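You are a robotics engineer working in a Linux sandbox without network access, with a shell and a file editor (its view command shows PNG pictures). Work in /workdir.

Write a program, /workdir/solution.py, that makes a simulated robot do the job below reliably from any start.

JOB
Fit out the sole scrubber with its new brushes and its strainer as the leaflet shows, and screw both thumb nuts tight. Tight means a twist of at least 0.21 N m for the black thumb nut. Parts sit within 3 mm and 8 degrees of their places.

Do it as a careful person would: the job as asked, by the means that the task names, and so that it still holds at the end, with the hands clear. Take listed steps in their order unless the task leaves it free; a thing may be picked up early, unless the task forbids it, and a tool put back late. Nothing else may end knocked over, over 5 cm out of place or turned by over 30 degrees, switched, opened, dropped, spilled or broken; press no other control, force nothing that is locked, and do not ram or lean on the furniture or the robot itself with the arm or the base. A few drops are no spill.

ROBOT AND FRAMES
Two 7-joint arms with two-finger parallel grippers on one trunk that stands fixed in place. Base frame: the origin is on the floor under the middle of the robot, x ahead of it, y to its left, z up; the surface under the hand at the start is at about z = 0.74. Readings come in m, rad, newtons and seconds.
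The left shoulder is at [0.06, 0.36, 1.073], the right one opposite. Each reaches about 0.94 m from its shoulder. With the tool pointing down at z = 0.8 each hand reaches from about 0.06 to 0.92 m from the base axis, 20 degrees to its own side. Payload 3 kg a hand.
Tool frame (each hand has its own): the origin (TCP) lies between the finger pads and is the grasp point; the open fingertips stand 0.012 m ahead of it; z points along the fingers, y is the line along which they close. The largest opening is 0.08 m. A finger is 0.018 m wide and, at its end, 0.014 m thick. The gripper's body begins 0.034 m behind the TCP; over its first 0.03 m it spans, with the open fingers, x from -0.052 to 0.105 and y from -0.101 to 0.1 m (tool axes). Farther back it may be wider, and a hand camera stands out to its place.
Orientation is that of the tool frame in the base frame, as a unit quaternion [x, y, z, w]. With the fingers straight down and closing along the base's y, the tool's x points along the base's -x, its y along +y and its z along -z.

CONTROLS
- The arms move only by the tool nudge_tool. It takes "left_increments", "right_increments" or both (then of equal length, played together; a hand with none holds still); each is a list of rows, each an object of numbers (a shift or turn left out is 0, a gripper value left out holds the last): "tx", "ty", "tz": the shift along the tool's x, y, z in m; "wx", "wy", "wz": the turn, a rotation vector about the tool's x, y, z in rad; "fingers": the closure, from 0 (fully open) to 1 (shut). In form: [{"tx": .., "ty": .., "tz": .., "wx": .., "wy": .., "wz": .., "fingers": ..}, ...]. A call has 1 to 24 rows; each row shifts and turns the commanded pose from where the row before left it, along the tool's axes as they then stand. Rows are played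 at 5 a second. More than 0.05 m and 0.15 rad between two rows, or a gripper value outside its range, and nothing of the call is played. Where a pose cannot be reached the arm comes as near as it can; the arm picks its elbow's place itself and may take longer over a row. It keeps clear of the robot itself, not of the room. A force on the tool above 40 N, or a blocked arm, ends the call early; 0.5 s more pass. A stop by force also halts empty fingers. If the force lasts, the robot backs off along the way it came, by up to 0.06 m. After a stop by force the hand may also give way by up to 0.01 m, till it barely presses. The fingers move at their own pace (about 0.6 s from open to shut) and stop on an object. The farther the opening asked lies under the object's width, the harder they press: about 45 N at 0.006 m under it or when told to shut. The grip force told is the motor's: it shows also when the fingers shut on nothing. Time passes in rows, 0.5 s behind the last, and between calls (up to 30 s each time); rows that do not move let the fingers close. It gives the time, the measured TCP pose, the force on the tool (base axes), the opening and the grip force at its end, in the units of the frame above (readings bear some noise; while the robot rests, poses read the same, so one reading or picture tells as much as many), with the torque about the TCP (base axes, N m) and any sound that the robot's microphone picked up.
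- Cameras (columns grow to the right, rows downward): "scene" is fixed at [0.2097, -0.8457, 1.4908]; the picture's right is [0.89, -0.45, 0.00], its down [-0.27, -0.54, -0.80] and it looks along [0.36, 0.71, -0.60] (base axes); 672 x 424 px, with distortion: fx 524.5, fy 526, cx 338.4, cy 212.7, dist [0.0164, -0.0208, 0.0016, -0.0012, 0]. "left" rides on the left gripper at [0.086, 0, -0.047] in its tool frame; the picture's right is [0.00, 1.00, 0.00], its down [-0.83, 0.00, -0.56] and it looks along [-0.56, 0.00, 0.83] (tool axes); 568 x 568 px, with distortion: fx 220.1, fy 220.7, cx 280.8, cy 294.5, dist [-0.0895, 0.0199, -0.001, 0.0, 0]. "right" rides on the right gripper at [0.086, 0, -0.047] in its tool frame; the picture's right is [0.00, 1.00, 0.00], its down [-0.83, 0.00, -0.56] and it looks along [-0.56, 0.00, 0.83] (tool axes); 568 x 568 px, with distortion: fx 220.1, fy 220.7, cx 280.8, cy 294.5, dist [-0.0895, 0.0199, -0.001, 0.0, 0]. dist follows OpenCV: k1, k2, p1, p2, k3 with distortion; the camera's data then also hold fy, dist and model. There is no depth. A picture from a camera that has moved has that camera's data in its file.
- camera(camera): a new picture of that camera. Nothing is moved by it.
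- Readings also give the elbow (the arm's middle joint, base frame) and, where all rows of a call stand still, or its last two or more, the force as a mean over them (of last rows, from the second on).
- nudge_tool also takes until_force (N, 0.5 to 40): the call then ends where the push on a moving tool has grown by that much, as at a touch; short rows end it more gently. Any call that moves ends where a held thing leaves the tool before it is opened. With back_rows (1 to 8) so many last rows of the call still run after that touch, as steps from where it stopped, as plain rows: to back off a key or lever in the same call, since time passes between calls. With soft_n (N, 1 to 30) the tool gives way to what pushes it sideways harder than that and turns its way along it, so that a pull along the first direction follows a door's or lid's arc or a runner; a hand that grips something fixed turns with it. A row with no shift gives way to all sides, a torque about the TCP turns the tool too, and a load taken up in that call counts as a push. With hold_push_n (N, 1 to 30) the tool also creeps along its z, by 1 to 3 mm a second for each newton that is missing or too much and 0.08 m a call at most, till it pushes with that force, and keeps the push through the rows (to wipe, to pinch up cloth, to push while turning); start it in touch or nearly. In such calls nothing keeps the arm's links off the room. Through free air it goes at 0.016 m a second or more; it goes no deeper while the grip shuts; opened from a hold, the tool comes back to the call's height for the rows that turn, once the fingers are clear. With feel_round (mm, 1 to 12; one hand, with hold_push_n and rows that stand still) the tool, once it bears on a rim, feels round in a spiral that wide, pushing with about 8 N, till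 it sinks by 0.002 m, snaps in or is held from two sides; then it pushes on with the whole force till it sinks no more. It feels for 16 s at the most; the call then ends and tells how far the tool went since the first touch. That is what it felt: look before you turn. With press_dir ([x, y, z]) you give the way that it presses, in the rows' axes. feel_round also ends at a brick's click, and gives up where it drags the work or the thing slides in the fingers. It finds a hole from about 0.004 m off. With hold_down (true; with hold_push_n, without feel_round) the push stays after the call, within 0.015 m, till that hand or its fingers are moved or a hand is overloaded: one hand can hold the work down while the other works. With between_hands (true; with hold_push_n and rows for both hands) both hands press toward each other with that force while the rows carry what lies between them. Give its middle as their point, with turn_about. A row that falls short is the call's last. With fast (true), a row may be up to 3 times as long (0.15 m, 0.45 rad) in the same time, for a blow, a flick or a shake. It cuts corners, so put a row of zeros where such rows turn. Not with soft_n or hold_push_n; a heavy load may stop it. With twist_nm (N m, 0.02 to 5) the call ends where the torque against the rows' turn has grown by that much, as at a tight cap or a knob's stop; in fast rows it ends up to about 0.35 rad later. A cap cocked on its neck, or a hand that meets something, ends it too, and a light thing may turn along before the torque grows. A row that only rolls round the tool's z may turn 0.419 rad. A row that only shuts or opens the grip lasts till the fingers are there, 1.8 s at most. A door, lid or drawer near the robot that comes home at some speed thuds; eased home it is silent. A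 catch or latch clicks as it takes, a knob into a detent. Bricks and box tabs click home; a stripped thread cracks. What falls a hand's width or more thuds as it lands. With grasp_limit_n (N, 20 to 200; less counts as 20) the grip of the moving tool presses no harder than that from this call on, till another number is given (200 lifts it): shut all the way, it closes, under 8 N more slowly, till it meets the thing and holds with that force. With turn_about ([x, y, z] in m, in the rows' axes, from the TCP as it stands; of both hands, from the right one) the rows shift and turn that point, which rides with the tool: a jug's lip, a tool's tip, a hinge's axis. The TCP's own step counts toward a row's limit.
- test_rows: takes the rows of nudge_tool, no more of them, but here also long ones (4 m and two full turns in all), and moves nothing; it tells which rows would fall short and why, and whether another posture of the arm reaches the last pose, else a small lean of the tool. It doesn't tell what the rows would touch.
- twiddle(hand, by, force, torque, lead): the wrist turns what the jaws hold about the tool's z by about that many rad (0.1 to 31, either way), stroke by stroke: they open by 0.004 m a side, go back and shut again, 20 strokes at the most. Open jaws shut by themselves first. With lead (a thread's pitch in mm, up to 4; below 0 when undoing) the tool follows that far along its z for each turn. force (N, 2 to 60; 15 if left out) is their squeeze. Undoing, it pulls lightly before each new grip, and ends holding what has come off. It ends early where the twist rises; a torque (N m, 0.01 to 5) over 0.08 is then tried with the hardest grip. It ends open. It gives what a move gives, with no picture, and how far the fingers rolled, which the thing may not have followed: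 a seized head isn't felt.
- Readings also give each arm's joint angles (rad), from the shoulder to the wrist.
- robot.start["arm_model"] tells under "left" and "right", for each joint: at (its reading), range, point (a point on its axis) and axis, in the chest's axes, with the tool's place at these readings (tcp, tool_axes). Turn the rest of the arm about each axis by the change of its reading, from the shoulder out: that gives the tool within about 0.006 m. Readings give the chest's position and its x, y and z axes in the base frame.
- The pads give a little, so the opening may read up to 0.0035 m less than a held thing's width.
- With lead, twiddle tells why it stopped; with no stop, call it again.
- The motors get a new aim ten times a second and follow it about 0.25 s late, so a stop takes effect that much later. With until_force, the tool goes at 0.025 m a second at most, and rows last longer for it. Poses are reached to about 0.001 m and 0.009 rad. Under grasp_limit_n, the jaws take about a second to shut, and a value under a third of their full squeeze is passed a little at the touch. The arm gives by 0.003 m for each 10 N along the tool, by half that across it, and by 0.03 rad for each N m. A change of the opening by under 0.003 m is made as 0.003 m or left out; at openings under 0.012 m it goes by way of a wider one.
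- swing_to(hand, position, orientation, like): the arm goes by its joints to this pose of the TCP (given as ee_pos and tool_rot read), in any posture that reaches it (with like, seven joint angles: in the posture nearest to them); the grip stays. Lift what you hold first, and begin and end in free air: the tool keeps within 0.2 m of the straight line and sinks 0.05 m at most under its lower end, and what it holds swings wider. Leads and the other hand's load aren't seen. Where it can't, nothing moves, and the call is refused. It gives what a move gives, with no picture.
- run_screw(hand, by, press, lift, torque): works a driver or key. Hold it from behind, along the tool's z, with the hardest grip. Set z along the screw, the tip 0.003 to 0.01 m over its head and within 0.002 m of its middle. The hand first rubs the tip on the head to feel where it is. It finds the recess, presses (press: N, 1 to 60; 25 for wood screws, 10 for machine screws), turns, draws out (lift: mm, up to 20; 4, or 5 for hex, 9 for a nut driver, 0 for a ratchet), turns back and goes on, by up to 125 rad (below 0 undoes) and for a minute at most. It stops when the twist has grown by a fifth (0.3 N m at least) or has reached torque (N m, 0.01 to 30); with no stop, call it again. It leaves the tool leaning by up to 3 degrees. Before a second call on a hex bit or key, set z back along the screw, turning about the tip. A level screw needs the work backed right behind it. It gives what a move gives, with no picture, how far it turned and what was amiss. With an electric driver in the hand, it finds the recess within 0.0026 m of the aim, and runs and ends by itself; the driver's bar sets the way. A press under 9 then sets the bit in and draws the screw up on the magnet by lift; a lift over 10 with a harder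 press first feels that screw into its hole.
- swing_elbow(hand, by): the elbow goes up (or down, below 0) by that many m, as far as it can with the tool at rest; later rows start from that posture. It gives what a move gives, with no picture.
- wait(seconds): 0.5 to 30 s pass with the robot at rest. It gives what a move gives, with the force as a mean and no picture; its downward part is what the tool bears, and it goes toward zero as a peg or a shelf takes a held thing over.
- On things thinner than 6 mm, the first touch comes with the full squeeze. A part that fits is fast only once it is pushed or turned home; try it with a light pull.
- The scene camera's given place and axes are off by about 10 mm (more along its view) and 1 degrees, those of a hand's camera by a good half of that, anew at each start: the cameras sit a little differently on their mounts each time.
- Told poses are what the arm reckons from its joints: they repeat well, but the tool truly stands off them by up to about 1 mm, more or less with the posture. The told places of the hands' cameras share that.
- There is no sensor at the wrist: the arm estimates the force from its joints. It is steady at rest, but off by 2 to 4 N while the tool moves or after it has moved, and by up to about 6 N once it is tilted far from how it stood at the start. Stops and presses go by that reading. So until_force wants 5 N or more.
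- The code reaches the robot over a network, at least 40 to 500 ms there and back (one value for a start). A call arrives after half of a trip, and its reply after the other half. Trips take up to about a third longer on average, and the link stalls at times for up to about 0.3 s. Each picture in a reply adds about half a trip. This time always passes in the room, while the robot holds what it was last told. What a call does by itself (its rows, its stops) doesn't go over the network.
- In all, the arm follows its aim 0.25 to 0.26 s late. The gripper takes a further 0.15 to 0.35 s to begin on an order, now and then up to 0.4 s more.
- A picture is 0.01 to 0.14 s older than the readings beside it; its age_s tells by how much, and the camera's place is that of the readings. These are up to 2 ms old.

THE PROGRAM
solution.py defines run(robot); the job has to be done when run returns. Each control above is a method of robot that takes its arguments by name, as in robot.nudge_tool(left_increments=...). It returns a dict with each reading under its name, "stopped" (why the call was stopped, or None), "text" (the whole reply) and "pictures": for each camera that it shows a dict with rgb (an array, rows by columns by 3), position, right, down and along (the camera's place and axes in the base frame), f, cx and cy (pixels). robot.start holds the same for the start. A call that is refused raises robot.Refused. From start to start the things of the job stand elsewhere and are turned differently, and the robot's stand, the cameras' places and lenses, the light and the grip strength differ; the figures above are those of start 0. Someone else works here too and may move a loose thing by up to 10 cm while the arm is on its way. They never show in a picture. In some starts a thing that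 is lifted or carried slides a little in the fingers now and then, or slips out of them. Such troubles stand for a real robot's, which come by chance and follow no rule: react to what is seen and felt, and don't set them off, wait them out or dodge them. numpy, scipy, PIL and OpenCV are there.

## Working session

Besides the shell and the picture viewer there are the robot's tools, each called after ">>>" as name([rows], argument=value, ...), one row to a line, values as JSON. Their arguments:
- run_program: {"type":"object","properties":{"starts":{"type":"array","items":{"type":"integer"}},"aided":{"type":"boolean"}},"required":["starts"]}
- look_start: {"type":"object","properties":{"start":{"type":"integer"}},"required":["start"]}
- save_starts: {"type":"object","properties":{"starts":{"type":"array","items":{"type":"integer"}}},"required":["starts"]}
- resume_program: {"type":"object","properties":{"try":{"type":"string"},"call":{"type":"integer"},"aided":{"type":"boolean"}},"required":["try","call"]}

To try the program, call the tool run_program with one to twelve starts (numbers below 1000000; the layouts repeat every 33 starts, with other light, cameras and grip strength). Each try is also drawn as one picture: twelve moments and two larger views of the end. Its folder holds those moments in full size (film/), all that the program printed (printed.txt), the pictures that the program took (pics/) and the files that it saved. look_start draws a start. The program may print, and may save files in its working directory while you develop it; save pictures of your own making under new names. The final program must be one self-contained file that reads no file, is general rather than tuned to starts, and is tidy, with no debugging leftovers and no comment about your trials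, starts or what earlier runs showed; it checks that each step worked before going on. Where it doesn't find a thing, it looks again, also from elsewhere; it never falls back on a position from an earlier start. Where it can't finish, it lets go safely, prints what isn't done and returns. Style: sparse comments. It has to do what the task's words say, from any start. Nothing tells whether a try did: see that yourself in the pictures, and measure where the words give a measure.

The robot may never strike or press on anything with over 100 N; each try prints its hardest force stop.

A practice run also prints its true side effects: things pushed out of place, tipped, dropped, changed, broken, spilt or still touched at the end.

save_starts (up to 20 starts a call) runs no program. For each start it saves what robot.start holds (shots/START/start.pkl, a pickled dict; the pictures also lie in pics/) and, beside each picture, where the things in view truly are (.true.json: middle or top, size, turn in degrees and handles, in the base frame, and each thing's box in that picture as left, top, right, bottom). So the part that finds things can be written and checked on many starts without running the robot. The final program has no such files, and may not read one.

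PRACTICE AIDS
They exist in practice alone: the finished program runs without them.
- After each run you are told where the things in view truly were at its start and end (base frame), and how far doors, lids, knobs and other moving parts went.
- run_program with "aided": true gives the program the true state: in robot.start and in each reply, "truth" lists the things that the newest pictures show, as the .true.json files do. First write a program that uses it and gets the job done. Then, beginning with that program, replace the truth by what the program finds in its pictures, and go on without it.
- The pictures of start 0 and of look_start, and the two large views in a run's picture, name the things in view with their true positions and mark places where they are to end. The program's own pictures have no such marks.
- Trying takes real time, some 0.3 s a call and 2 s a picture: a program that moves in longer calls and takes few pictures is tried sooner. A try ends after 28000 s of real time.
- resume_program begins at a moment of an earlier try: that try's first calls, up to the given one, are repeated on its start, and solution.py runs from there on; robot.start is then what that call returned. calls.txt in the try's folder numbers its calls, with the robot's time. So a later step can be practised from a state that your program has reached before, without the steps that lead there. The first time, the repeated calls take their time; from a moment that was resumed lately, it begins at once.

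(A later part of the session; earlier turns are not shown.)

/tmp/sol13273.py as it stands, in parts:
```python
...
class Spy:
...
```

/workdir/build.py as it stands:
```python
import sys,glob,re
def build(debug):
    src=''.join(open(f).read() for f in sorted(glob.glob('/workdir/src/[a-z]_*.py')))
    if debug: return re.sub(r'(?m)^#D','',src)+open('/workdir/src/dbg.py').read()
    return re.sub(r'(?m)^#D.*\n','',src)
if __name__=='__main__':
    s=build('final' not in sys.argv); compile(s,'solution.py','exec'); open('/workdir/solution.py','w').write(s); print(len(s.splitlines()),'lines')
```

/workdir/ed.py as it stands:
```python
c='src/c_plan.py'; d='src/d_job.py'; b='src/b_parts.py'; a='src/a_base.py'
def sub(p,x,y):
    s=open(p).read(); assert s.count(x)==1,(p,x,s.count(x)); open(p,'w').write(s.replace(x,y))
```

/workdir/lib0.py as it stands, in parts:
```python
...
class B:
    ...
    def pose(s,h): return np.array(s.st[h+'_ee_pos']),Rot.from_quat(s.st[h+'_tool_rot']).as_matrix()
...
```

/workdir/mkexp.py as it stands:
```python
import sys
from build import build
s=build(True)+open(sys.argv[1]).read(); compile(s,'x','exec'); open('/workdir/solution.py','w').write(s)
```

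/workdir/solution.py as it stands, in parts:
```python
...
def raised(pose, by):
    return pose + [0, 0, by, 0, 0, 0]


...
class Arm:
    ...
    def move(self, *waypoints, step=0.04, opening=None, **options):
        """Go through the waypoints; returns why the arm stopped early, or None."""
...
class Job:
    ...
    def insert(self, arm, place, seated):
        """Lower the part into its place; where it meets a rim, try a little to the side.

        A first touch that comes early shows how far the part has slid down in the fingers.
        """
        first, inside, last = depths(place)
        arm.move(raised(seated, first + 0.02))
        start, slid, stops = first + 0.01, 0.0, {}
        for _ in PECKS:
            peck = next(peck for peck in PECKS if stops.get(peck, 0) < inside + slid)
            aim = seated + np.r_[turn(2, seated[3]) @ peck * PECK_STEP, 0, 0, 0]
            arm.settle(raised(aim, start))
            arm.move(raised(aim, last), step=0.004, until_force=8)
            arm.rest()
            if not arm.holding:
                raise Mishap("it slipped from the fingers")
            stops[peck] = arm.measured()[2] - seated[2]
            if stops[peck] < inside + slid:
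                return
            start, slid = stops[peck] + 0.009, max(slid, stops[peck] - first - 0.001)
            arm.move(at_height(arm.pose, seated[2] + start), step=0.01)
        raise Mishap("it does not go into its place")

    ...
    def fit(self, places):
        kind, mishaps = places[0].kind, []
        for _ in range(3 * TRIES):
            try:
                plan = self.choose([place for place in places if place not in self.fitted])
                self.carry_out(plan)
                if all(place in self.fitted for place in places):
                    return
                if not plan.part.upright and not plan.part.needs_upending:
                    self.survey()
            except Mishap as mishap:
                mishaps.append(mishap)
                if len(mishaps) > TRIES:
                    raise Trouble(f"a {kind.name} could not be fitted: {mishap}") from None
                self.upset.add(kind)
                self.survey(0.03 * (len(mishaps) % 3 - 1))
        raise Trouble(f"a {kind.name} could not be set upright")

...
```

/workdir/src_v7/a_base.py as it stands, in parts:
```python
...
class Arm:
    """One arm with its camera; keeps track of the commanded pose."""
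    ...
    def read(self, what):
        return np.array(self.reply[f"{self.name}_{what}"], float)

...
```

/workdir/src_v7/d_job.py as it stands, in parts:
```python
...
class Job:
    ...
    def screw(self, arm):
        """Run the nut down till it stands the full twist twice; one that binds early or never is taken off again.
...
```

```bash
cd /workdir; cat runs/050*/printed.txt; cat > endpics.py <<'EOF'
import cv2,glob,sys,os,numpy as np
ims=[]
for r in sys.argv[1:]:
    fs=sorted((f for f in glob.glob(r+'/pics/*.png')),key=lambda f:int(os.path.basename(f).split('_')[0]))
    im=cv2.resize(cv2.imread(fs[-1])[110:470,40:530],None,fx=0.9,fy=0.9,interpolation=cv2.INTER_AREA)
    cv2.putText(im,r.split('start')[1],(5,22),0,0.7,(0,255,255),2); ims.append(im)
while len(ims)%4: ims.append(ims[0]*0)
cv2.imwrite('v/a.png',np.vstack([np.hstack(ims[i:i+4]) for i in range(0,len(ims),4)]))
EOF
python endpics.py runs/050*; grep -v -E "nudge_tool$|wait$|camera$" runs/050_start225/calls.txt | tr '\n' ';' | cut -c1-2500; ls runs/050_start225
```

```text
261 558.2 s swing_to;263 563.6 s swing_elbow;545 1174.1 s twiddle;546 1238.8 s twiddle;547 1266.0 s twiddle;548 1278.3 s twiddle;549 1291.2 s twiddle;550 1304.2 s twiddle;571 1412.0 s twiddle;572 1477.8 s twiddle;573 1516.8 s twiddle;574 1530.5 s twiddle;575 1545.6 s twiddle;576 1565.8 s twiddle;
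calls.txt
film
film.png
pics
printed.txt
solution.py
```

View /workdir/v/a.png

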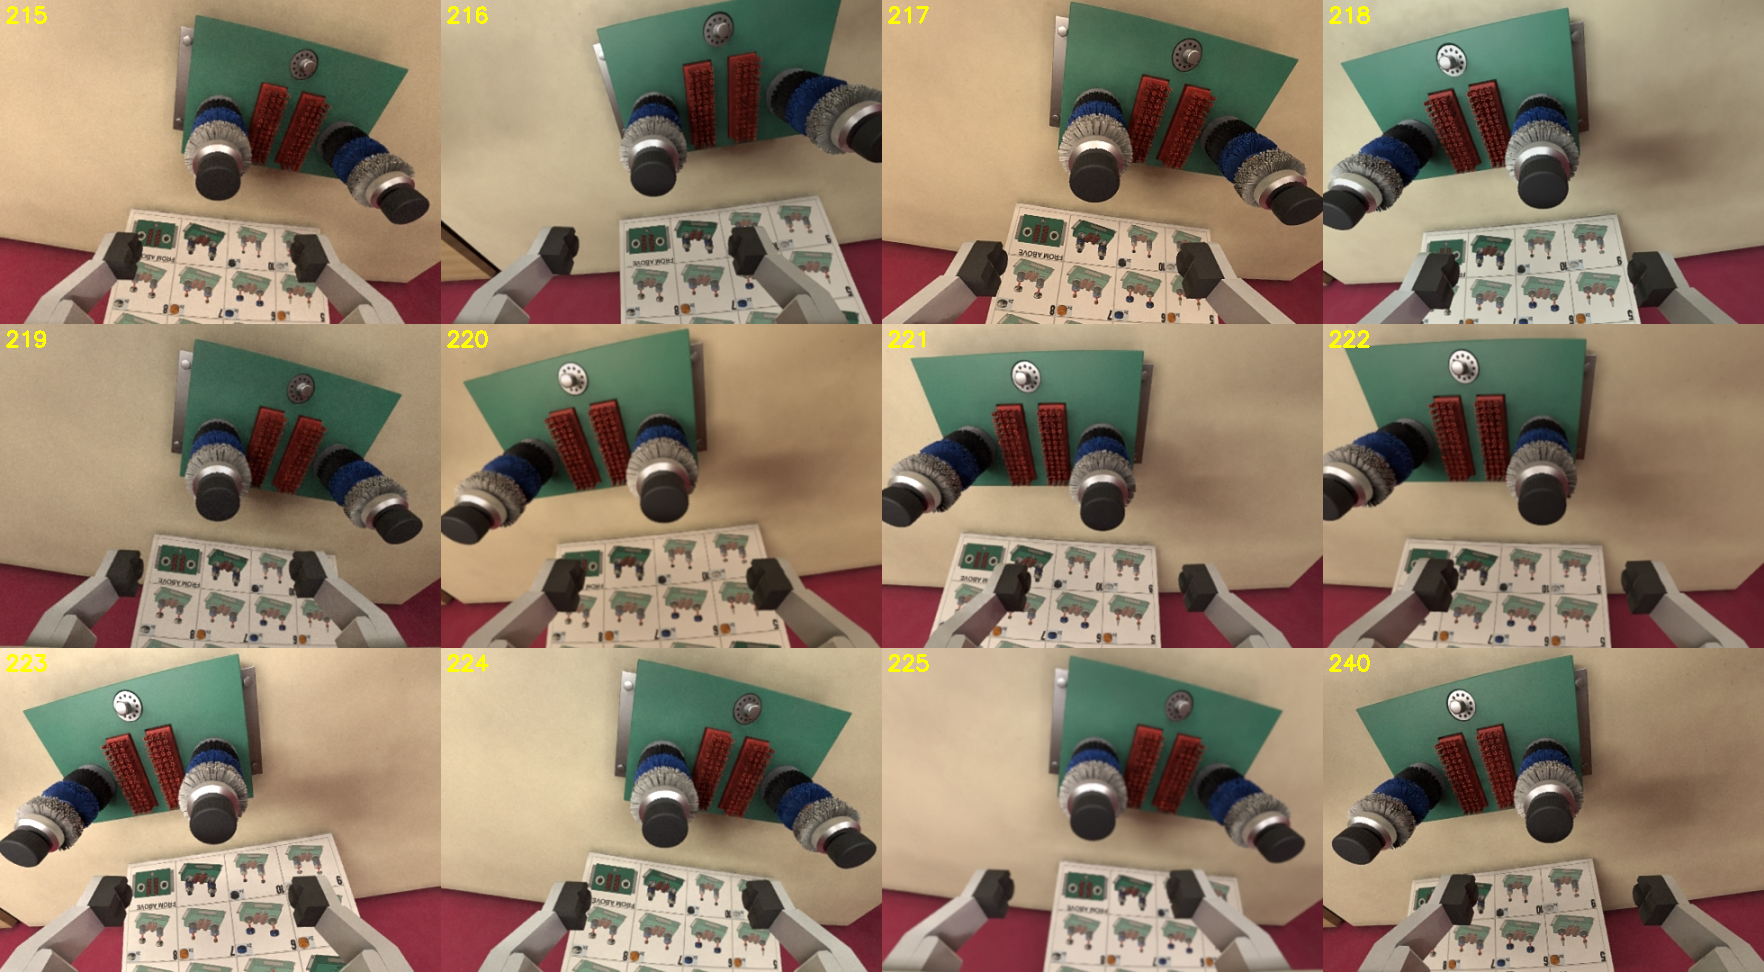

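```bash
cd /workdir; python build.py
```

```text
1481 lines
```

>>> run_program(starts=[225,218,217])

```text
start 225: the program ran to its end; ended at 1534 s after 598 calls; force stops 0; side effects: none; picture: runs/051_start225/film.png
truly, at the start (base frame, m): splash disc middle [0.684, 0.422, 0.747], turned -176.0 degrees; black brush ring middle [0.589, 0.392, 0.75], turned -66.0 degrees; orange spacer middle [0.738, 0.12, 0.747], turned -57.0 degrees; blue brush ring middle [0.476, 0.365, 0.75], turned -109.0 degrees; orange spacer middle [0.757, 0.005, 0.747], turned -96.0 degrees; white brush ring middle [0.474, 0.111, 0.75], turned 85.0 degrees; clamp flange middle [0.469, 0.254, 0.746], turned -50.0 degrees; red strip brush middle [0.548, 0.492, 0.757], turned -51.0 degrees; splash disc middle [0.577, -0.212, 0.747], turned -136.0 degrees; black brush ring middle [0.898, -0.146, 0.75], turned -161.0 degrees; orange spacer middle [0.479, -0.124, 0.747], turned -173.0 degrees; blue brush ring middle [0.461, 0.012, 0.75], turned 168.0 degrees; orange spacer middle [0.718, -0.174, 0.747], turned -90.0 degrees; white brush ring middle [0.654, -0.468, 0.75], turned 36.0 degrees; clamp flange middle [0.575, -0.324, 0.746], turned -72.0 degrees; red strip brush middle [0.783, -0.297, 0.757], turned -162.0 degrees
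truly, at the end (base frame, m): splash disc middle [0.635, 0.132, 0.797], turned 171.0 degrees; black brush ring middle [0.635, 0.132, 0.814], turned -77.0 degrees; blue brush ring middle [0.635, 0.132, 0.848], turned -115.0 degrees; orange spacer middle [0.635, -0.032, 0.865], turned 78.0 degrees; white brush ring middle [0.635, 0.133, 0.882], turned 85.0 degrees; clamp flange middle [0.635, 0.133, 0.898], turned -44.0 degrees; red strip brush middle [0.636, 0.076, 0.796], turned -90.0 degrees; splash disc middle [0.635, -0.032, 0.797], turned -129.0 degrees; black brush ring middle [0.635, -0.031, 0.814], turned -160.0 degrees; blue brush ring middle [0.635, -0.032, 0.848], turned 164.0 degrees; white brush ring middle [0.636, -0.032, 0.882], turned 47.0 degrees; clamp flange middle [0.635, -0.032, 0.898], turned -62.0 degrees; red strip brush middle [0.635, 0.025, 0.796], turned -89.0 degrees; drain strainer middle [0.557, 0.05, 0.794], turned -166.0 degrees; black thumb nut middle [0.635, 0.132, 0.914], turned 124.0 degrees; black thumb nut middle [0.635, -0.032, 0.914], turned 126.0 degrees

start 218: the program ran to its end; ended at 1753 s after 780 calls; force stops 0; side effects: none; picture: runs/051_start218/film.png
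truly, at the start (base frame, m): splash disc middle [0.539, 0.137, 0.747], turned -52.0 degrees; black brush ring middle [0.864, 0.358, 0.75], turned 13.0 degrees; orange spacer middle [0.521, -0.046, 0.747], turned -117.0 degrees; blue brush ring middle [0.847, 0.032, 0.75], turned 5.0 degrees; orange spacer middle [0.693, 0.202, 0.747], turned -110.0 degrees; white brush ring middle [0.464, 0.326, 0.75], turned 130.0 degrees; clamp flange middle [0.852, 0.149, 0.746], turned -79.0 degrees; red strip brush middle [0.755, 0.296, 0.757], turned 171.0 degrees; splash disc middle [0.832, -0.311, 0.747], turned -107.0 degrees; black brush ring middle [0.498, -0.186, 0.75], turned 26.0 degrees; orange spacer middle [0.482, -0.095, 0.747], turned -12.0 degrees; blue brush ring middle [0.842, -0.22, 0.75], turned -83.0 degrees; orange spacer middle [0.724, -0.433, 0.747], turned 124.0 degrees; white brush ring middle [0.757, -0.524, 0.75], turned 138.0 degrees; clamp flange middle [0.66, -0.26, 0.746], turned 124.0 degrees; red strip brush middle [0.817, -0.108, 0.757], turned 26.0 degrees
truly, at the end (base frame, m): splash disc middle [0.685, 0.031, 0.797], turned -50.0 degrees; black brush ring middle [0.685, 0.032, 0.814], turned 42.0 degrees; orange spacer middle [0.685, 0.032, 0.865], turned -126.0 degrees; blue brush ring middle [0.685, 0.032, 0.848], turned -27.0 degrees; white brush ring middle [0.685, 0.032, 0.882], turned 118.0 degrees; clamp flange middle [0.684, 0.032, 0.898], turned -59.0 degrees; red strip brush middle [0.686, -0.026, 0.796], turned 90.0 degrees; splash disc middle [0.685, -0.132, 0.797], turned -102.0 degrees; black brush ring middle [0.685, -0.132, 0.814], turned 15.0 degrees; orange spacer middle [0.685, -0.132, 0.865], turned -23.0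 degrees; blue brush ring middle [0.685, -0.132, 0.848], turned -124.0 degrees; orange spacer middle [0.685, -0.132, 0.831], turned 124.0 degrees; white brush ring middle [0.685, -0.133, 0.882], turned 138.0 degrees; clamp flange middle [0.685, -0.133, 0.898], turned 73.0 degrees; red strip brush middle [0.686, -0.075, 0.796], turned -90.0 degrees; drain strainer middle [0.607, -0.051, 0.794], turned -78.0 degrees

start 217: the program ran to its end; ended at 1435 s after 654 calls; force stops 0; side effects: none; picture: runs/051_start217/film.png
truly, at the start (base frame, m): splash disc middle [0.476, 0.246, 0.747], turned 23.0 degrees; black brush ring middle [0.776, 0.252, 0.75], turned -45.0 degrees; orange spacer middle [0.378, 0.335, 0.747], turned -167.0 degrees; blue brush ring middle [0.472, 0.135, 0.75], turned 142.0 degrees; orange spacer middle [0.525, 0.442, 0.747], turned -111.0 degrees; white brush ring middle [0.866, 0.425, 0.75], turned -155.0 degrees; clamp flange middle [0.378, 0.092, 0.746], turned 93.0 degrees; red strip brush middle [0.647, 0.319, 0.757], turned 28.0 degrees; splash disc middle [0.708, -0.383, 0.747], turned -88.0 degrees; black brush ring middle [0.723, -0.226, 0.75], turned 114.0 degrees; orange spacer middle [0.753, -0.001, 0.747], turned 20.0 degrees; blue brush ring middle [0.504, -0.126, 0.75], turned 35.0 degrees; orange spacer middle [0.706, -0.157, 0.747], turned -176.0 degrees; white brush ring middle [0.831, -0.219, 0.75], turned -130.0 degrees; clamp flange middle [0.534, -0.367, 0.746], turned -38.0 degrees; red strip brush middle [0.785, 0.086, 0.757], turned -143.0 degrees
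truly, at the end (base frame, m): splash disc middle [0.635, 0.132, 0.797], turned 13.0 degrees; black brush ring middle [0.635, 0.133, 0.814], turned -56.0 degrees; blue brush ring middle [0.635, 0.132, 0.848], turned 143.0 degrees; white brush ring middle [0.635, 0.132, 0.882], turned -165.0 degrees; clamp flange middle [0.635, 0.132, 0.898], turned 98.0 degrees; red strip brush middle [0.636, 0.075, 0.796], turned 90.0 degrees; splash disc middle [0.635, -0.031, 0.797], turned -78.0 degrees; black brush ring middle [0.635, -0.032, 0.814], turned 140.0 degrees; orange spacer middle [0.635, -0.031, 0.865], turned -139.0 degrees; blue brush ring middle [0.635, -0.032, 0.848], turned 35.0 degrees; white brush ring middle [0.635, -0.031, 0.882], turned -129.0 degrees; clamp flange middle [0.635, -0.032, 0.898], turned -26.0 degrees; red strip brush middle [0.634, 0.025, 0.796], turned -90.0 degrees; drain strainer middle [0.557, 0.05, 0.794], turned 35.0 degrees; black thumb nut middle [0.635, 0.132, 0.914], turned 105.0 degrees; black thumb nut middle [0.635, -0.032, 0.914], turned -151.0 degrees
```

```bash
cd /workdir; for s in 225 218 217; do echo == $s; grep -E -B3 "MISHAP|STOP|SOUND|SHIFT|SURPRISE|FELL IN|DESCENT|TRAVEL" runs/051_start$s/log.txt | cut -c1-170; grep -E "STAGE" runs/051_start$s/log.txt | cut -c1-170; done; grep twiddle runs/051_start225/log.txt | cut -c1-200
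```

```text
== 225
== 218
256 black ring left 0.9 [0.867, 0.354, 0.758, 0.0, -0.175, 0.0] [0.687, 0.029, 0.891, -0.175, -0.175, 0.0] Place
260  look 0.39 [-0.2, 2.0] q [-0.1, 1.0, 0.2, 1.1, -0.2, 0.9, 0.1] w 6
265  gap -1.0 [0.1, -0.6, -0.015] 21.9
267   STOP stopped in row 4 (left hand): the held thing left the tool; the commanded pose is now the measured one
267   TRAVEL stopped in row 4 (left hand): the held thing left the tool; the commanded pose is now the measured one [0.867, 0.356, 0.889, 0.004, -0.174, 0.004] [0.687, 0.
269  MISHAP it slipped from the fingers
307   SHORT [0.296, 0.339, 0.981, 0.478, -0.241, -0.003] [0.283, 0.403, 0.868, 0.524, -0.262, 0.0] ['right hand out of reach, approached as far as the arm can: row 22 (ro
307   unwind [0.724, 0.728, 0.74, 1.471, -0.763, 1.042, 1.19]
310   TRAVEL the arm fell short [0.303, 0.342, 0.995, 0.486, -0.237, -0.001] [0.283, 0.403, 0.868, 0.524, -0.262, 0.0]
--
368  in [0.0, 0.0] [-0.2, 0.3, 49.6] 72 [0.8, 0.8, -2.1]
375  seated 0.51 0.28
375 spacer left 0.0 [0.694, 0.2, 0.755, 0.0, 0.0, 0.0] [0.687, 0.029, 0.89, -0.175, 0.0, 0.0] Place
379  SURPRISE 0.46 [2.5, -0.2]
--
434   unwind [-0.312, -0.131, -0.239, 2.307, -0.035, 0.96, -0.527]
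437   before 19 [0.372, 0.288, 1.138]
438   elbow 18 [0.372, 0.288, 1.139] [-0.277, 1.131, -0.593, 2.911, 3.117, 0.227]
440  SURPRISE 0.38 [3.4, -0.9]
--
457  gap 0.5 [0.631, 0.841, 0.776] 21.9
461  laid [1.165, 0.632, 3.776, 1.328, 0.16, -1.436]
465 blue ring left 0.2 [0.74, 0.18, 0.756, 0.524, 0.0, 0.0] [0.687, 0.029, 0.89, -0.175, 0.0, 0.0] Place
468  SURPRISE 0.41 [4.3, -0.6]
--
571  seated 0.25 0.07
571 white ring left 0.0 [0.468, 0.325, 0.756, 0.0, 0.0, 0.0] [0.687, 0.029, 0.89, -0.175, 0.0, 0.0] Place
575  look 0.39 [-1.3, -1.5] q [-0.0, 0.0, 0.1, 2.7, -0.0, 0.4, 0.1] w 1
577  DESCENT [0.1, -0.2, 17.2, -0.0, -2.0, 4.0] [-1.4, 0.0, 0.3]
580  MISHAP something is in the hand's way
627   SHORT [0.295, 0.356, 0.981, 0.5, -0.248, -0.008] [0.286, 0.404, 0.868, 0.524, -0.262, 0.0] ['right hand out of reach, approached as far as the arm can: row 3 (row 3
627   unwind [0.572, 1.0, 1.134, 1.353, -1.145, 1.267, 1.281]
630   TRAVEL the arm fell short [0.305, 0.36, 0.99, 0.488, -0.24, 0.0] [0.286, 0.404, 0.868, 0.524, -0.262, 0.0]
433 blue ring left 11.4 [0.843, 0.036, 0.764, -0.873, -0.524, -0.14] [0.736, 0.186, 0.764, -0.698, -0.524, 0.0] STAGE
== 217
77   unwind [-0.557, -0.363, 0.386, 2.66, 0.185, 0.831, -0.319]
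81   before 3 [0.351, 0.252, 1.174]
82   elbow 8 [0.338, 0.225, 1.18] [0.1, -0.25, 1.628, 0.153, 0.293, 2.145]
84  SURPRISE 0.28 [4.2, 3.2]
--
158 red strip brush left 12.6 [0.686, 0.3, 0.772, 0.0, 0.175, 0.0] [0.671, 0.025, 0.809, 0.003, 0.175, 0.0] Place
161  look 0.70 [-0.4, -0.2] q [0.4, 0.6, -0.3, 1.7, 0.2, 1.0, -0.0] w 12
166  gap -1.0 [-0.299, -0.111, -1.151] 24.7
168   STOP stopped in row 5 (left hand): the held thing left the tool; the commanded pose is now the measured one
168   TRAVEL stopped in row 5 (left hand): the held thing left the tool; the commanded pose is now the measured one [0.686, 0.3, 0.937, 0.006, 0.174, 0.001] [0.671, 0.025
170  MISHAP it slipped from the fingers
143 red strip brush left 0.4 [0.786, 0.087, 0.771, -0.93, -0.044, 0.0] [0.65, 0.3, 0.769, 0.0, -0.044, 0.0] STAGE
557  twiddle 0.15 None 19.722 [0.634, 0.132, 0.925] 0.0481
558  twiddle 0.15 None 15.708 [0.635, 0.132, 0.924] 0.047
559  twiddle 0.15 the twist at the wrist rose to the torque asked for 4.102 [0.635, 0.132, 0.923] 0.0464
560  twiddle 0.3 None 0.506 [0.634, 0.132, 0.923] 0.0489
561  twiddle 0.3 the twist at the wrist rose to the torque asked for 0.017 [0.634, 0.132, 0.923] 0.0481
562  twiddle 0.3 None 0.506 [0.634, 0.132, 0.923] 0.0481
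563  twiddle 0.3 the twist at the wrist rose to the torque asked for 0.0 [0.634, 0.132, 0.923] 0.0462
588  twiddle 0.15 None 17.104 [0.635, -0.032, 0.925] 0.0478
589  twiddle 0.15 None 16.232 [0.635, -0.031, 0.925] 0.0481
590  twiddle 0.15 the twist at the wrist rose to the torque asked for 6.126 [0.635, -0.032, 0.924] 0.0459
591  twiddle 0.3 the twist at the wrist rose to the torque asked for 0.017 [0.635, -0.032, 0.925] 0.0462
592  twiddle 0.3 the twist at the wrist rose to the torque asked for 0.017 [0.635, -0.032, 0.925] 0.0459
```

```bash
cd /workdir; python - <<'EOF'
for r in ('050_start225','051_start225'):
    L=[l.split() for l in open(f'runs/{r}/calls.txt') if l.strip() and l.split()[0].isdigit()]
    s='';t0=0;out=[]
    for l in L:
        c={'nudge_tool':'n','wait':'w','camera':'C','twiddle':'T','swing_to':'S','swing_elbow':'E'}[l[3]]
        s+=c
        if c=='C': out.append(l[0]+':'+s[:-2]); s=''
    print(r,' '.join(out[21:]))
EOF
sed -n 534,582p runs/050_start225/calls.txt | awk '{printf "%s %s %s; ",$1,$2,substr($4,1,2)}'
```

```text
050_start225 77:n 81:nn 89:nnnnnn 92:n 95:n 98:n 101:n 104:n 108:nn 111:n 114:n 117:n 120:n 123:n 126:n 130:nn 133:n 136:n 143:nnnnn 153:nnnnwnnn 157:nn 164:nnnnn 174:nnnwnnnn 178:nn 185:nnnnn 198:nnnnnnwnnnn 202:nn 209:nnnnn 218:nnnwnnn 222:nn 229:nnnnn 238:nnnwnnn 242:nn 249:nnnnn 258:nnnwnnn 265:nnSnE 272:nnnnn 281:nnnwnnn 284:n 291:nnnnn 300:nnnwnnn 303:n 310:nnnnn 320:nnnnwnnn 324:nn 331:nnnnn 341:nnnnwnnn 345:nn 352:nnnnn 364:nnnnnnwnnn 369:nnn 377:nnnnnn 392:nnnnwnnnnwnnn 396:nn 404:nnnnnn 415:nnnnnwnnn 419:nn 426:nnnnn 436:nnnnwnnn 440:nn 447:nnnnn 456:nnnwnnn 459:n 466:nnnnn 490:nnnnnwnnnnnwnnnnnnwnnn 494:nn 501:nnnnn 511:nnnnwnnn 515:nn 522:nnnnn 555:nnnnnwnnnnnnwnnnwnnnnwTTTTTTnnn 559:nn 566:nnnnn 581:nnnwTTTTTTnnn
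051_start225 77:n 81:nn 86:nnn 90:nn 96:nnnw 101:nnn 105:nn 110:nnn 114:nn 120:nnnw 126:nnnn 130:nn 135:nnn 139:nn 147:nnnnnw 153:nnnn 157:nn 162:nnn 166:nn 173:nnnnw 178:nnn 182:nn 187:nnn 191:nn 197:nnnw 202:nnn 206:nn 211:nnn 215:nn 221:nnnw 226:nnn 233:nnSnE 238:nnn 242:nn 250:nnnnnw 255:nnn 258:n 263:nnn 267:nn 276:nnnnnnw 281:nnn 284:n 289:nnn 293:nn 299:nnnw 304:nnn 308:nn 313:nnn 317:nn 323:nnnw 328:nnn 332:nn 337:nnn 341:nn 347:nnnw 352:nnn 357:nnn 362:nnn 367:nnn 376:nnnnnnw 381:nnn 385:nn 390:nnn 395:nnn 402:nnnnw 407:nnn 411:nn 416:nnn 420:nn 426:nnnw 431:nnn 435:nn 440:nnn 444:nn 451:nnnnw 456:nnn 459:n 464:nnn 468:nn 475:nnnnw 480:nnn 484:nn 489:nnn 493:nn 499:nnnw 504:nnn 508:nn 513:nnn 517:nn 523:nnnw 568:nnnwnnnnnwnnnwnnnwnnnwnnnwnnnnnnwTTTTTTTnnn 572:nn 577:nnn 581:nn 587:nnnw 597:TTTTTnnn
534 1093.0 nu; 535 1094.4 wa; 536 1095.6 nu; 537 1096.7 nu; 538 1098.4 nu; 539 1099.8 wa; 540 1100.9 nu; 541 1102.0 nu; 542 1103.2 nu; 543 1105.2 nu; 544 1106.6 wa; 545 1174.1 tw; 546 1238.8 tw; 547 1266.0 tw; 548 1278.3 tw; 549 1291.2 tw; 550 1304.2 tw; 551 1305.9 nu; 552 1307.4 nu; 553 1312.1 nu; 554 1313.6 wa; 555 1314.0 ca; 556 1318.2 nu; 557 1321.9 nu; 558 1323.3 wa; 559 1323.8 ca; 560 1326.0 nu; 561 1331.5 nu; 562 1333.0 nu; 563 1334.3 nu; 564 1338.4 nu; 565 1339.8 wa; 566 1340.2 ca; 567 1341.9 nu; 568 1343.0 nu; 569 1345.3 nu; 570 1346.7 wa; 571 1412.0 tw; 572 1477.8 tw; 573 1516.8 tw; 574 1530.5 tw; 575 1545.6 tw; 576 1565.8 tw; 577 1567.3 nu; 578 1568.7 nu; 579 1571.5 nu; 580 1572.8 wa; 581 1573.3 ca; 582 1578.1 nu; 
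```

```bash
cd /workdir; cat > e7.py <<'EOF'

def run(robot):
    robot = Spy(robot)
    arm = [a for a in (Arm(robot, 'left'), Arm(robot, 'right')) if abs(a.pose[1]) < 0.4][0]
    job = Job.__new__(Job); job.robot = robot
    print(arm.name, arm.pose, arm.read('contact_force'))
    real = job.twiddle
    def tw(arm, by, torque):
        r = real(arm, by, torque); print(by, torque, r, arm.reply['stopped'], arm.pose[:3] * 1000, arm.read('contact_force')); return r
    job.twiddle = tw
    job.screw(arm)
EOF
python mkexp.py e7.py
```

```text
(no output)
```

>>> resume_program(try="050_start225", call=570)

```text
start 225: the program ran to its end; ended at 1545 s after 5 calls; force stops 2, the hardest at 40 N; side effects: none; picture: runs/052_start225/film.png
truly, at the start (base frame, m): splash disc middle [0.684, 0.422, 0.747], turned -176.0 degrees; black brush ring middle [0.589, 0.392, 0.75], turned -66.0 degrees; orange spacer middle [0.738, 0.12, 0.747], turned -57.0 degrees; blue brush ring middle [0.476, 0.365, 0.75], turned -109.0 degrees; orange spacer middle [0.757, 0.005, 0.747], turned -96.0 degrees; white brush ring middle [0.474, 0.111, 0.75], turned 85.0 degrees; clamp flange middle [0.469, 0.254, 0.746], turned -50.0 degrees; red strip brush middle [0.548, 0.492, 0.757], turned -51.0 degrees; splash disc middle [0.577, -0.212, 0.747], turned -136.0 degrees; black brush ring middle [0.898, -0.146, 0.75], turned -161.0 degrees; orange spacer middle [0.479, -0.124, 0.747], turned -173.0 degrees; blue brush ring middle [0.461, 0.012, 0.75], turned 168.0 degrees; orange spacer middle [0.718, -0.174, 0.747], turned -90.0 degrees; white brush ring middle [0.654, -0.468, 0.75], turned 36.0 degrees; clamp flange middle [0.575, -0.324, 0.746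], turned -72.0 degrees; red strip brush middle [0.783, -0.297, 0.757], turned -162.0 degrees
truly, at the end (base frame, m): splash disc middle [0.635, 0.133, 0.797], turned 171.0 degrees; black brush ring middle [0.635, 0.132, 0.814], turned -75.0 degrees; orange spacer middle [0.635, 0.133, 0.865], turned 102.0 degrees; blue brush ring middle [0.635, 0.132, 0.848], turned -118.0 degrees; orange spacer middle [0.635, -0.032, 0.865], turned 55.0 degrees; white brush ring middle [0.635, 0.133, 0.882], turned 85.0 degrees; clamp flange middle [0.635, 0.133, 0.898], turned -54.0 degrees; red strip brush middle [0.636, 0.076, 0.796], turned -90.0 degrees; splash disc middle [0.635, -0.032, 0.797], turned -126.0 degrees; black brush ring middle [0.636, -0.032, 0.814], turned -171.0 degrees; orange spacer middle [0.635, 0.132, 0.831], turned -172.0 degrees; blue brush ring middle [0.635, -0.032, 0.848], turned 168.0 degrees; orange spacer middle [0.635, -0.032, 0.831], turned -66.0 degrees; white brush ring middle [0.635, -0.032, 0.882], turned 46.0 degrees; clamp flange middle [0.635, -0.032, 0.898], turned -62.0 degrees; red strip brush middle [0.636, 0.025, 0.796], turned -90.0 degrees
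right [ 0.635 -0.032  0.927  0.172 -0.002  0.004] [3.8 1.8 0.8]
20.0 0.15 (17.104, False) None [634.4 -31.3 923.1] [-0.1 -0.7 -0.7]
20.0 0.15 (16.232, False) None [634.6 -31.9 922. ] [ 1.2 -0.1  0.3]
8.664000000000001 0.15 (5.428, True) the twist at the wrist rose to the torque asked for [635.1 -32.  921.4] [ 0.4 -1.3  0.3]
0.5 0.3 (0.279, True) the twist at the wrist rose to the torque asked for [634.9 -32.  921.3] [2.8 0.7 0.1]
0.5 0.3 (0.0, True) the twist at the wrist rose to the torque asked for [634.8 -31.8 921.1] [2.3 0.  0. ]
```

```bash
cd /workdir; cat > e8.py <<'EOF'

def run(robot):
    print(robot.start.get('stopped'), robot.start['left_contact_force'], robot.start['right_contact_force'])
EOF
python mkexp.py e8.py; sed -n 466,534p runs/050_start225/calls.txt | awk '{printf "%s %s %s; ",$1,$2,substr($4,1,2)}'
```

```text
466 975.4 ca; 467 977.2 nu; 468 978.5 nu; 469 979.6 nu; 470 980.7 nu; 471 983.5 nu; 472 984.9 wa; 473 986.0 nu; 474 987.1 nu; 475 988.3 nu; 476 989.4 nu; 477 991.1 nu; 478 992.6 wa; 479 993.7 nu; 480 994.8 nu; 481 995.9 nu; 482 997.1 nu; 483 998.2 nu; 484 1000.3 nu; 485 1001.6 wa; 486 1003.1 nu; 487 1004.8 nu; 488 1006.6 nu; 489 1007.9 wa; 490 1008.4 ca; 491 1012.7 nu; 492 1016.5 nu; 493 1017.9 wa; 494 1018.3 ca; 495 1020.2 nu; 496 1025.7 nu; 497 1027.2 nu; 498 1028.5 nu; 499 1032.4 nu; 500 1033.8 wa; 501 1034.2 ca; 502 1036.0 nu; 503 1037.0 nu; 504 1038.2 nu; 505 1040.9 nu; 506 1042.3 wa; 507 1043.8 nu; 508 1045.6 nu; 509 1047.4 nu; 510 1048.8 wa; 511 1049.2 ca; 512 1054.3 nu; 513 1058.7 nu; 514 1060.1 wa; 515 1060.6 ca; 516 1062.4 nu; 517 1068.0 nu; 518 1070.1 nu; 519 1071.4 nu; 520 1074.9 nu; 521 1076.3 wa; 522 1076.7 ca; 523 1078.5 nu; 524 1079.7 nu; 525 1080.9 nu; 526 1082.0 nu; 527 1084.0 nu; 528 1085.5 wa; 529 1086.6 nu; 530 1087.7 nu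; 531 1088.9 nu; 532 1090.1 nu; 533 1091.2 nu; 534 1093.0 nu; 
```

>>> resume_program(try="050_start225", call=522)

```text
start 225: the program ran to its end; ended at 1077 s after 0 calls; force stops 1, the hardest at 40 N; side effects: scrubber nut0 is still touched; picture: runs/053_start225/film.png
truly, at the start (base frame, m): splash disc middle [0.684, 0.422, 0.747], turned -176.0 degrees; black brush ring middle [0.589, 0.392, 0.75], turned -66.0 degrees; orange spacer middle [0.738, 0.12, 0.747], turned -57.0 degrees; blue brush ring middle [0.476, 0.365, 0.75], turned -109.0 degrees; orange spacer middle [0.757, 0.005, 0.747], turned -96.0 degrees; white brush ring middle [0.474, 0.111, 0.75], turned 85.0 degrees; clamp flange middle [0.469, 0.254, 0.746], turned -50.0 degrees; red strip brush middle [0.548, 0.492, 0.757], turned -51.0 degrees; splash disc middle [0.577, -0.212, 0.747], turned -136.0 degrees; black brush ring middle [0.898, -0.146, 0.75], turned -161.0 degrees; orange spacer middle [0.479, -0.124, 0.747], turned -173.0 degrees; blue brush ring middle [0.461, 0.012, 0.75], turned 168.0 degrees; orange spacer middle [0.718, -0.174, 0.747], turned -90.0 degrees; white brush ring middle [0.654, -0.468, 0.75], turned 36.0 degrees; clamp flange middle [0.575, -0.324, 0.746], turned -72.0 degrees; red strip brush middle [0.783, -0.297, 0.757], turned -162.0 degrees
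truly, at the end (base frame, m): splash disc middle [0.635, 0.133, 0.797], turned 171.0 degrees; black brush ring middle [0.635, 0.132, 0.814], turned -75.0 degrees; blue brush ring middle [0.635, 0.132, 0.848], turned -118.0 degrees; orange spacer middle [0.635, -0.032, 0.864], turned 55.0 degrees; white brush ring middle [0.635, 0.133, 0.881], turned 85.0 degrees; clamp flange middle [0.635, 0.133, 0.897], turned -54.0 degrees; red strip brush middle [0.636, 0.076, 0.796], turned -90.0 degrees; splash disc middle [0.635, -0.032, 0.797], turned -126.0 degrees; black brush ring middle [0.636, -0.032, 0.814], turned -171.0 degrees; blue brush ring middle [0.636, -0.032, 0.848], turned 168.0 degrees; white brush ring middle [0.635, -0.032, 0.881], turned 46.0 degrees; clamp flange middle [0.635, -0.032, 0.897], turned -62.0 degrees; red strip brush middle [0.636, 0.025, 0.796], turned -90.0 degrees; drain strainer middle [0.557, 0.05, 0.794], turned 148.0 degrees; black thumb nut middle [0.635, 0.135, 0.972], turned -126.0 degrees; black thumb nut middle [0.466, -0.322, 0.75], turned -134.0 degrees
None [-0.1, 1.7, 0.8] [1.3, 0.9, 0.4]
```

>>> resume_program(try="050_start225", call=544)

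```text
start 225: the program ran to its end; ended at 1107 s after 0 calls; force stops 0; side effects: scrubber nut0 is still touched; picture: runs/054_start225/film.png
truly, at the start (base frame, m): splash disc middle [0.684, 0.422, 0.747], turned -176.0 degrees; black brush ring middle [0.589, 0.392, 0.75], turned -66.0 degrees; orange spacer middle [0.738, 0.12, 0.747], turned -57.0 degrees; blue brush ring middle [0.476, 0.365, 0.75], turned -109.0 degrees; orange spacer middle [0.757, 0.005, 0.747], turned -96.0 degrees; white brush ring middle [0.474, 0.111, 0.75], turned 85.0 degrees; clamp flange middle [0.469, 0.254, 0.746], turned -50.0 degrees; red strip brush middle [0.548, 0.492, 0.757], turned -51.0 degrees; splash disc middle [0.577, -0.212, 0.747], turned -136.0 degrees; black brush ring middle [0.898, -0.146, 0.75], turned -161.0 degrees; orange spacer middle [0.479, -0.124, 0.747], turned -173.0 degrees; blue brush ring middle [0.461, 0.012, 0.75], turned 168.0 degrees; orange spacer middle [0.718, -0.174, 0.747], turned -90.0 degrees; white brush ring middle [0.654, -0.468, 0.75], turned 36.0 degrees; clamp flange middle [0.575, -0.324, 0.746], turned -72.0 degrees; red strip brush middle [0.783, -0.297, 0.757], turned -162.0 degrees
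truly, at the end (base frame, m): splash disc middle [0.635, 0.133, 0.797], turned 171.0 degrees; black brush ring middle [0.635, 0.132, 0.814], turned -75.0 degrees; blue brush ring middle [0.635, 0.132, 0.848], turned -118.0 degrees; orange spacer middle [0.635, -0.032, 0.864], turned 55.0 degrees; white brush ring middle [0.635, 0.133, 0.881], turned 85.0 degrees; clamp flange middle [0.635, 0.133, 0.897], turned -54.0 degrees; red strip brush middle [0.636, 0.076, 0.796], turned -90.0 degrees; splash disc middle [0.635, -0.032, 0.797], turned -126.0 degrees; black brush ring middle [0.636, -0.032, 0.814], turned -171.0 degrees; blue brush ring middle [0.636, -0.032, 0.848], turned 168.0 degrees; white brush ring middle [0.635, -0.032, 0.881], turned 46.0 degrees; clamp flange middle [0.635, -0.032, 0.897], turned -62.0 degrees; red strip brush middle [0.636, 0.025, 0.796], turned -90.0 degrees; drain strainer middle [0.557, 0.05, 0.794], turned 148.0 degrees; black thumb nut middle [0.635, 0.132, 0.921], turned -125.0 degrees; black thumb nut middle [0.466, -0.322, 0.75], turned -134.0 degrees
None [2.8, -0.7, 0.6] [1.3, 0.5, 0.8]
```

```bash
cd /workdir; grep -A16 "thumb nut left" runs/051_start225/log.txt | cut -c1-150 | head -18; grep -h "^[0-9]*  in " runs/04[1257]*/log.txt runs/051*/log.txt | python -c "
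import sys,re,numpy as np
F=[eval(re.findall(r'\[[^\]]*\]',l)[-1]) for l in sys.stdin]; n=np.linalg.norm(F,axis=1); print(len(n),np.percentile(n,[50,90,99,100]))"; grep -h "STOP" runs/04[0-7]*/log.txt | grep -v "held thing" | cut -c1-160 | head
```

```text
504 thumb nut left 0.0 [0.777, 0.323, 0.756, 0.0, 0.0, 0.0] [0.635, 0.134, 0.923, -0.175, 0.0, 0.0] Place
508  look 0.55 [0.7, 0.3] q [0.1, 0.8, -0.1, 1.5, 0.1, 0.9, 0.0] w 3
513  gap 0.1 [1.0, -0.0, 1.05] 42.1
517  body [-0.3, 0.3] 0.0004 q [0.4, 0.3, 0.0, 1.9, -0.0, 0.9, 0.2] w 1
521  in [0.0, 0.0] [0.2, -0.1, 13.6] 10 [-2.1, -1.0, 1.6]
527  in [-1.2, 0.0] [-1.3, -0.0, 13.8] 10 [-2.2, 2.3, 2.8]
533  in [1.2, 0.0] [1.3, 0.1, 13.9] 10 [-1.3, -0.1, 1.9]
537  in [0.0, -1.2] [-0.5, -1.2, 13.9] 10 [-1.1, 0.7, 1.7]
541  in [0.0, 1.2] [0.5, 1.3, 13.8] 10 [-0.1, 0.3, 0.2]
545  in [-1.2, -1.2] [-1.2, -1.3, 13.9] 10 [-0.9, 1.3, 1.0]
549  in [-1.2, 1.2] [-0.8, 1.0, 13.7] 10 [-2.5, 2.9, 2.2]
556  in [1.2, -1.2] [0.9, -1.9, 7.6] 10 [-0.2, 1.5, 1.7]
557  twiddle 0.15 None 19.722 [0.634, 0.132, 0.925] 0.0481
558  twiddle 0.15 None 15.708 [0.635, 0.132, 0.924] 0.047
559  twiddle 0.15 the twist at the wrist rose to the torque asked for 4.102 [0.635, 0.132, 0.923] 0.0464
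560  twiddle 0.3 None 0.506 [0.634, 0.132, 0.923] 0.0489
561  twiddle 0.3 the twist at the wrist rose to the torque asked for 0.017 [0.634, 0.132, 0.923] 0.0481
848 [ 2.30325831  4.57886056  6.66919281 12.47437373]
165   STOP stopped in row 10 (left hand): the arm was blocked (forearm on something outside); the commanded pose is now the measured one
507   STOP stopped in row 1 (left hand): the arm was blocked (forearm on something outside); the commanded pose is now the measured one
19   STOP stopped in row 7 (left hand): the force on the tool passed its limit at 40 N (the readings are from after the stop); the commanded pose is now the mea
188   STOP stopped in row 15 (left hand): the arm was blocked (forearm on something outside); the commanded pose is now the measured one
242   STOP stopped in row 19 (left hand): the arm was blocked (forearm on something outside); the commanded pose is now the measured one
296   STOP stopped in row 23 (left hand): the arm was blocked (forearm on something outside); the commanded pose is now the measured one
55   STOP stopped in row 5 (right hand): the arm was blocked (forearm on something outside); the commanded pose is now the measured one
519   STOP stopped in row 16 (right hand): the arm was blocked; the commanded pose is now the measured one
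```

```bash
cd /workdir; python - <<'EOF'
from ed import *
sub(d,"arm.move(raised(aim, last), step=0.004, until_force=8)","arm.move(raised(aim, last), step=0.003, until_force=8)")
sub(d,"""from None
                self.upset.add(kind)""","""from None
                print(f"Trying again with a {kind.name}: {mishap}.")
                self.upset.add(kind)""")
EOF
python build.py final; diff solution.py final_v7.py; cp solution.py final_v8.py; rm -rf src_v8; cp -r src src_v8
```

```text
1404 lines
1248c1248
<             arm.move(raised(aim, last), step=0.003, until_force=8)
---
>             arm.move(raised(aim, last), step=0.004, until_force=8)
1383d1382
<                 print(f"Trying again with a {kind.name}: {mishap}.")
```

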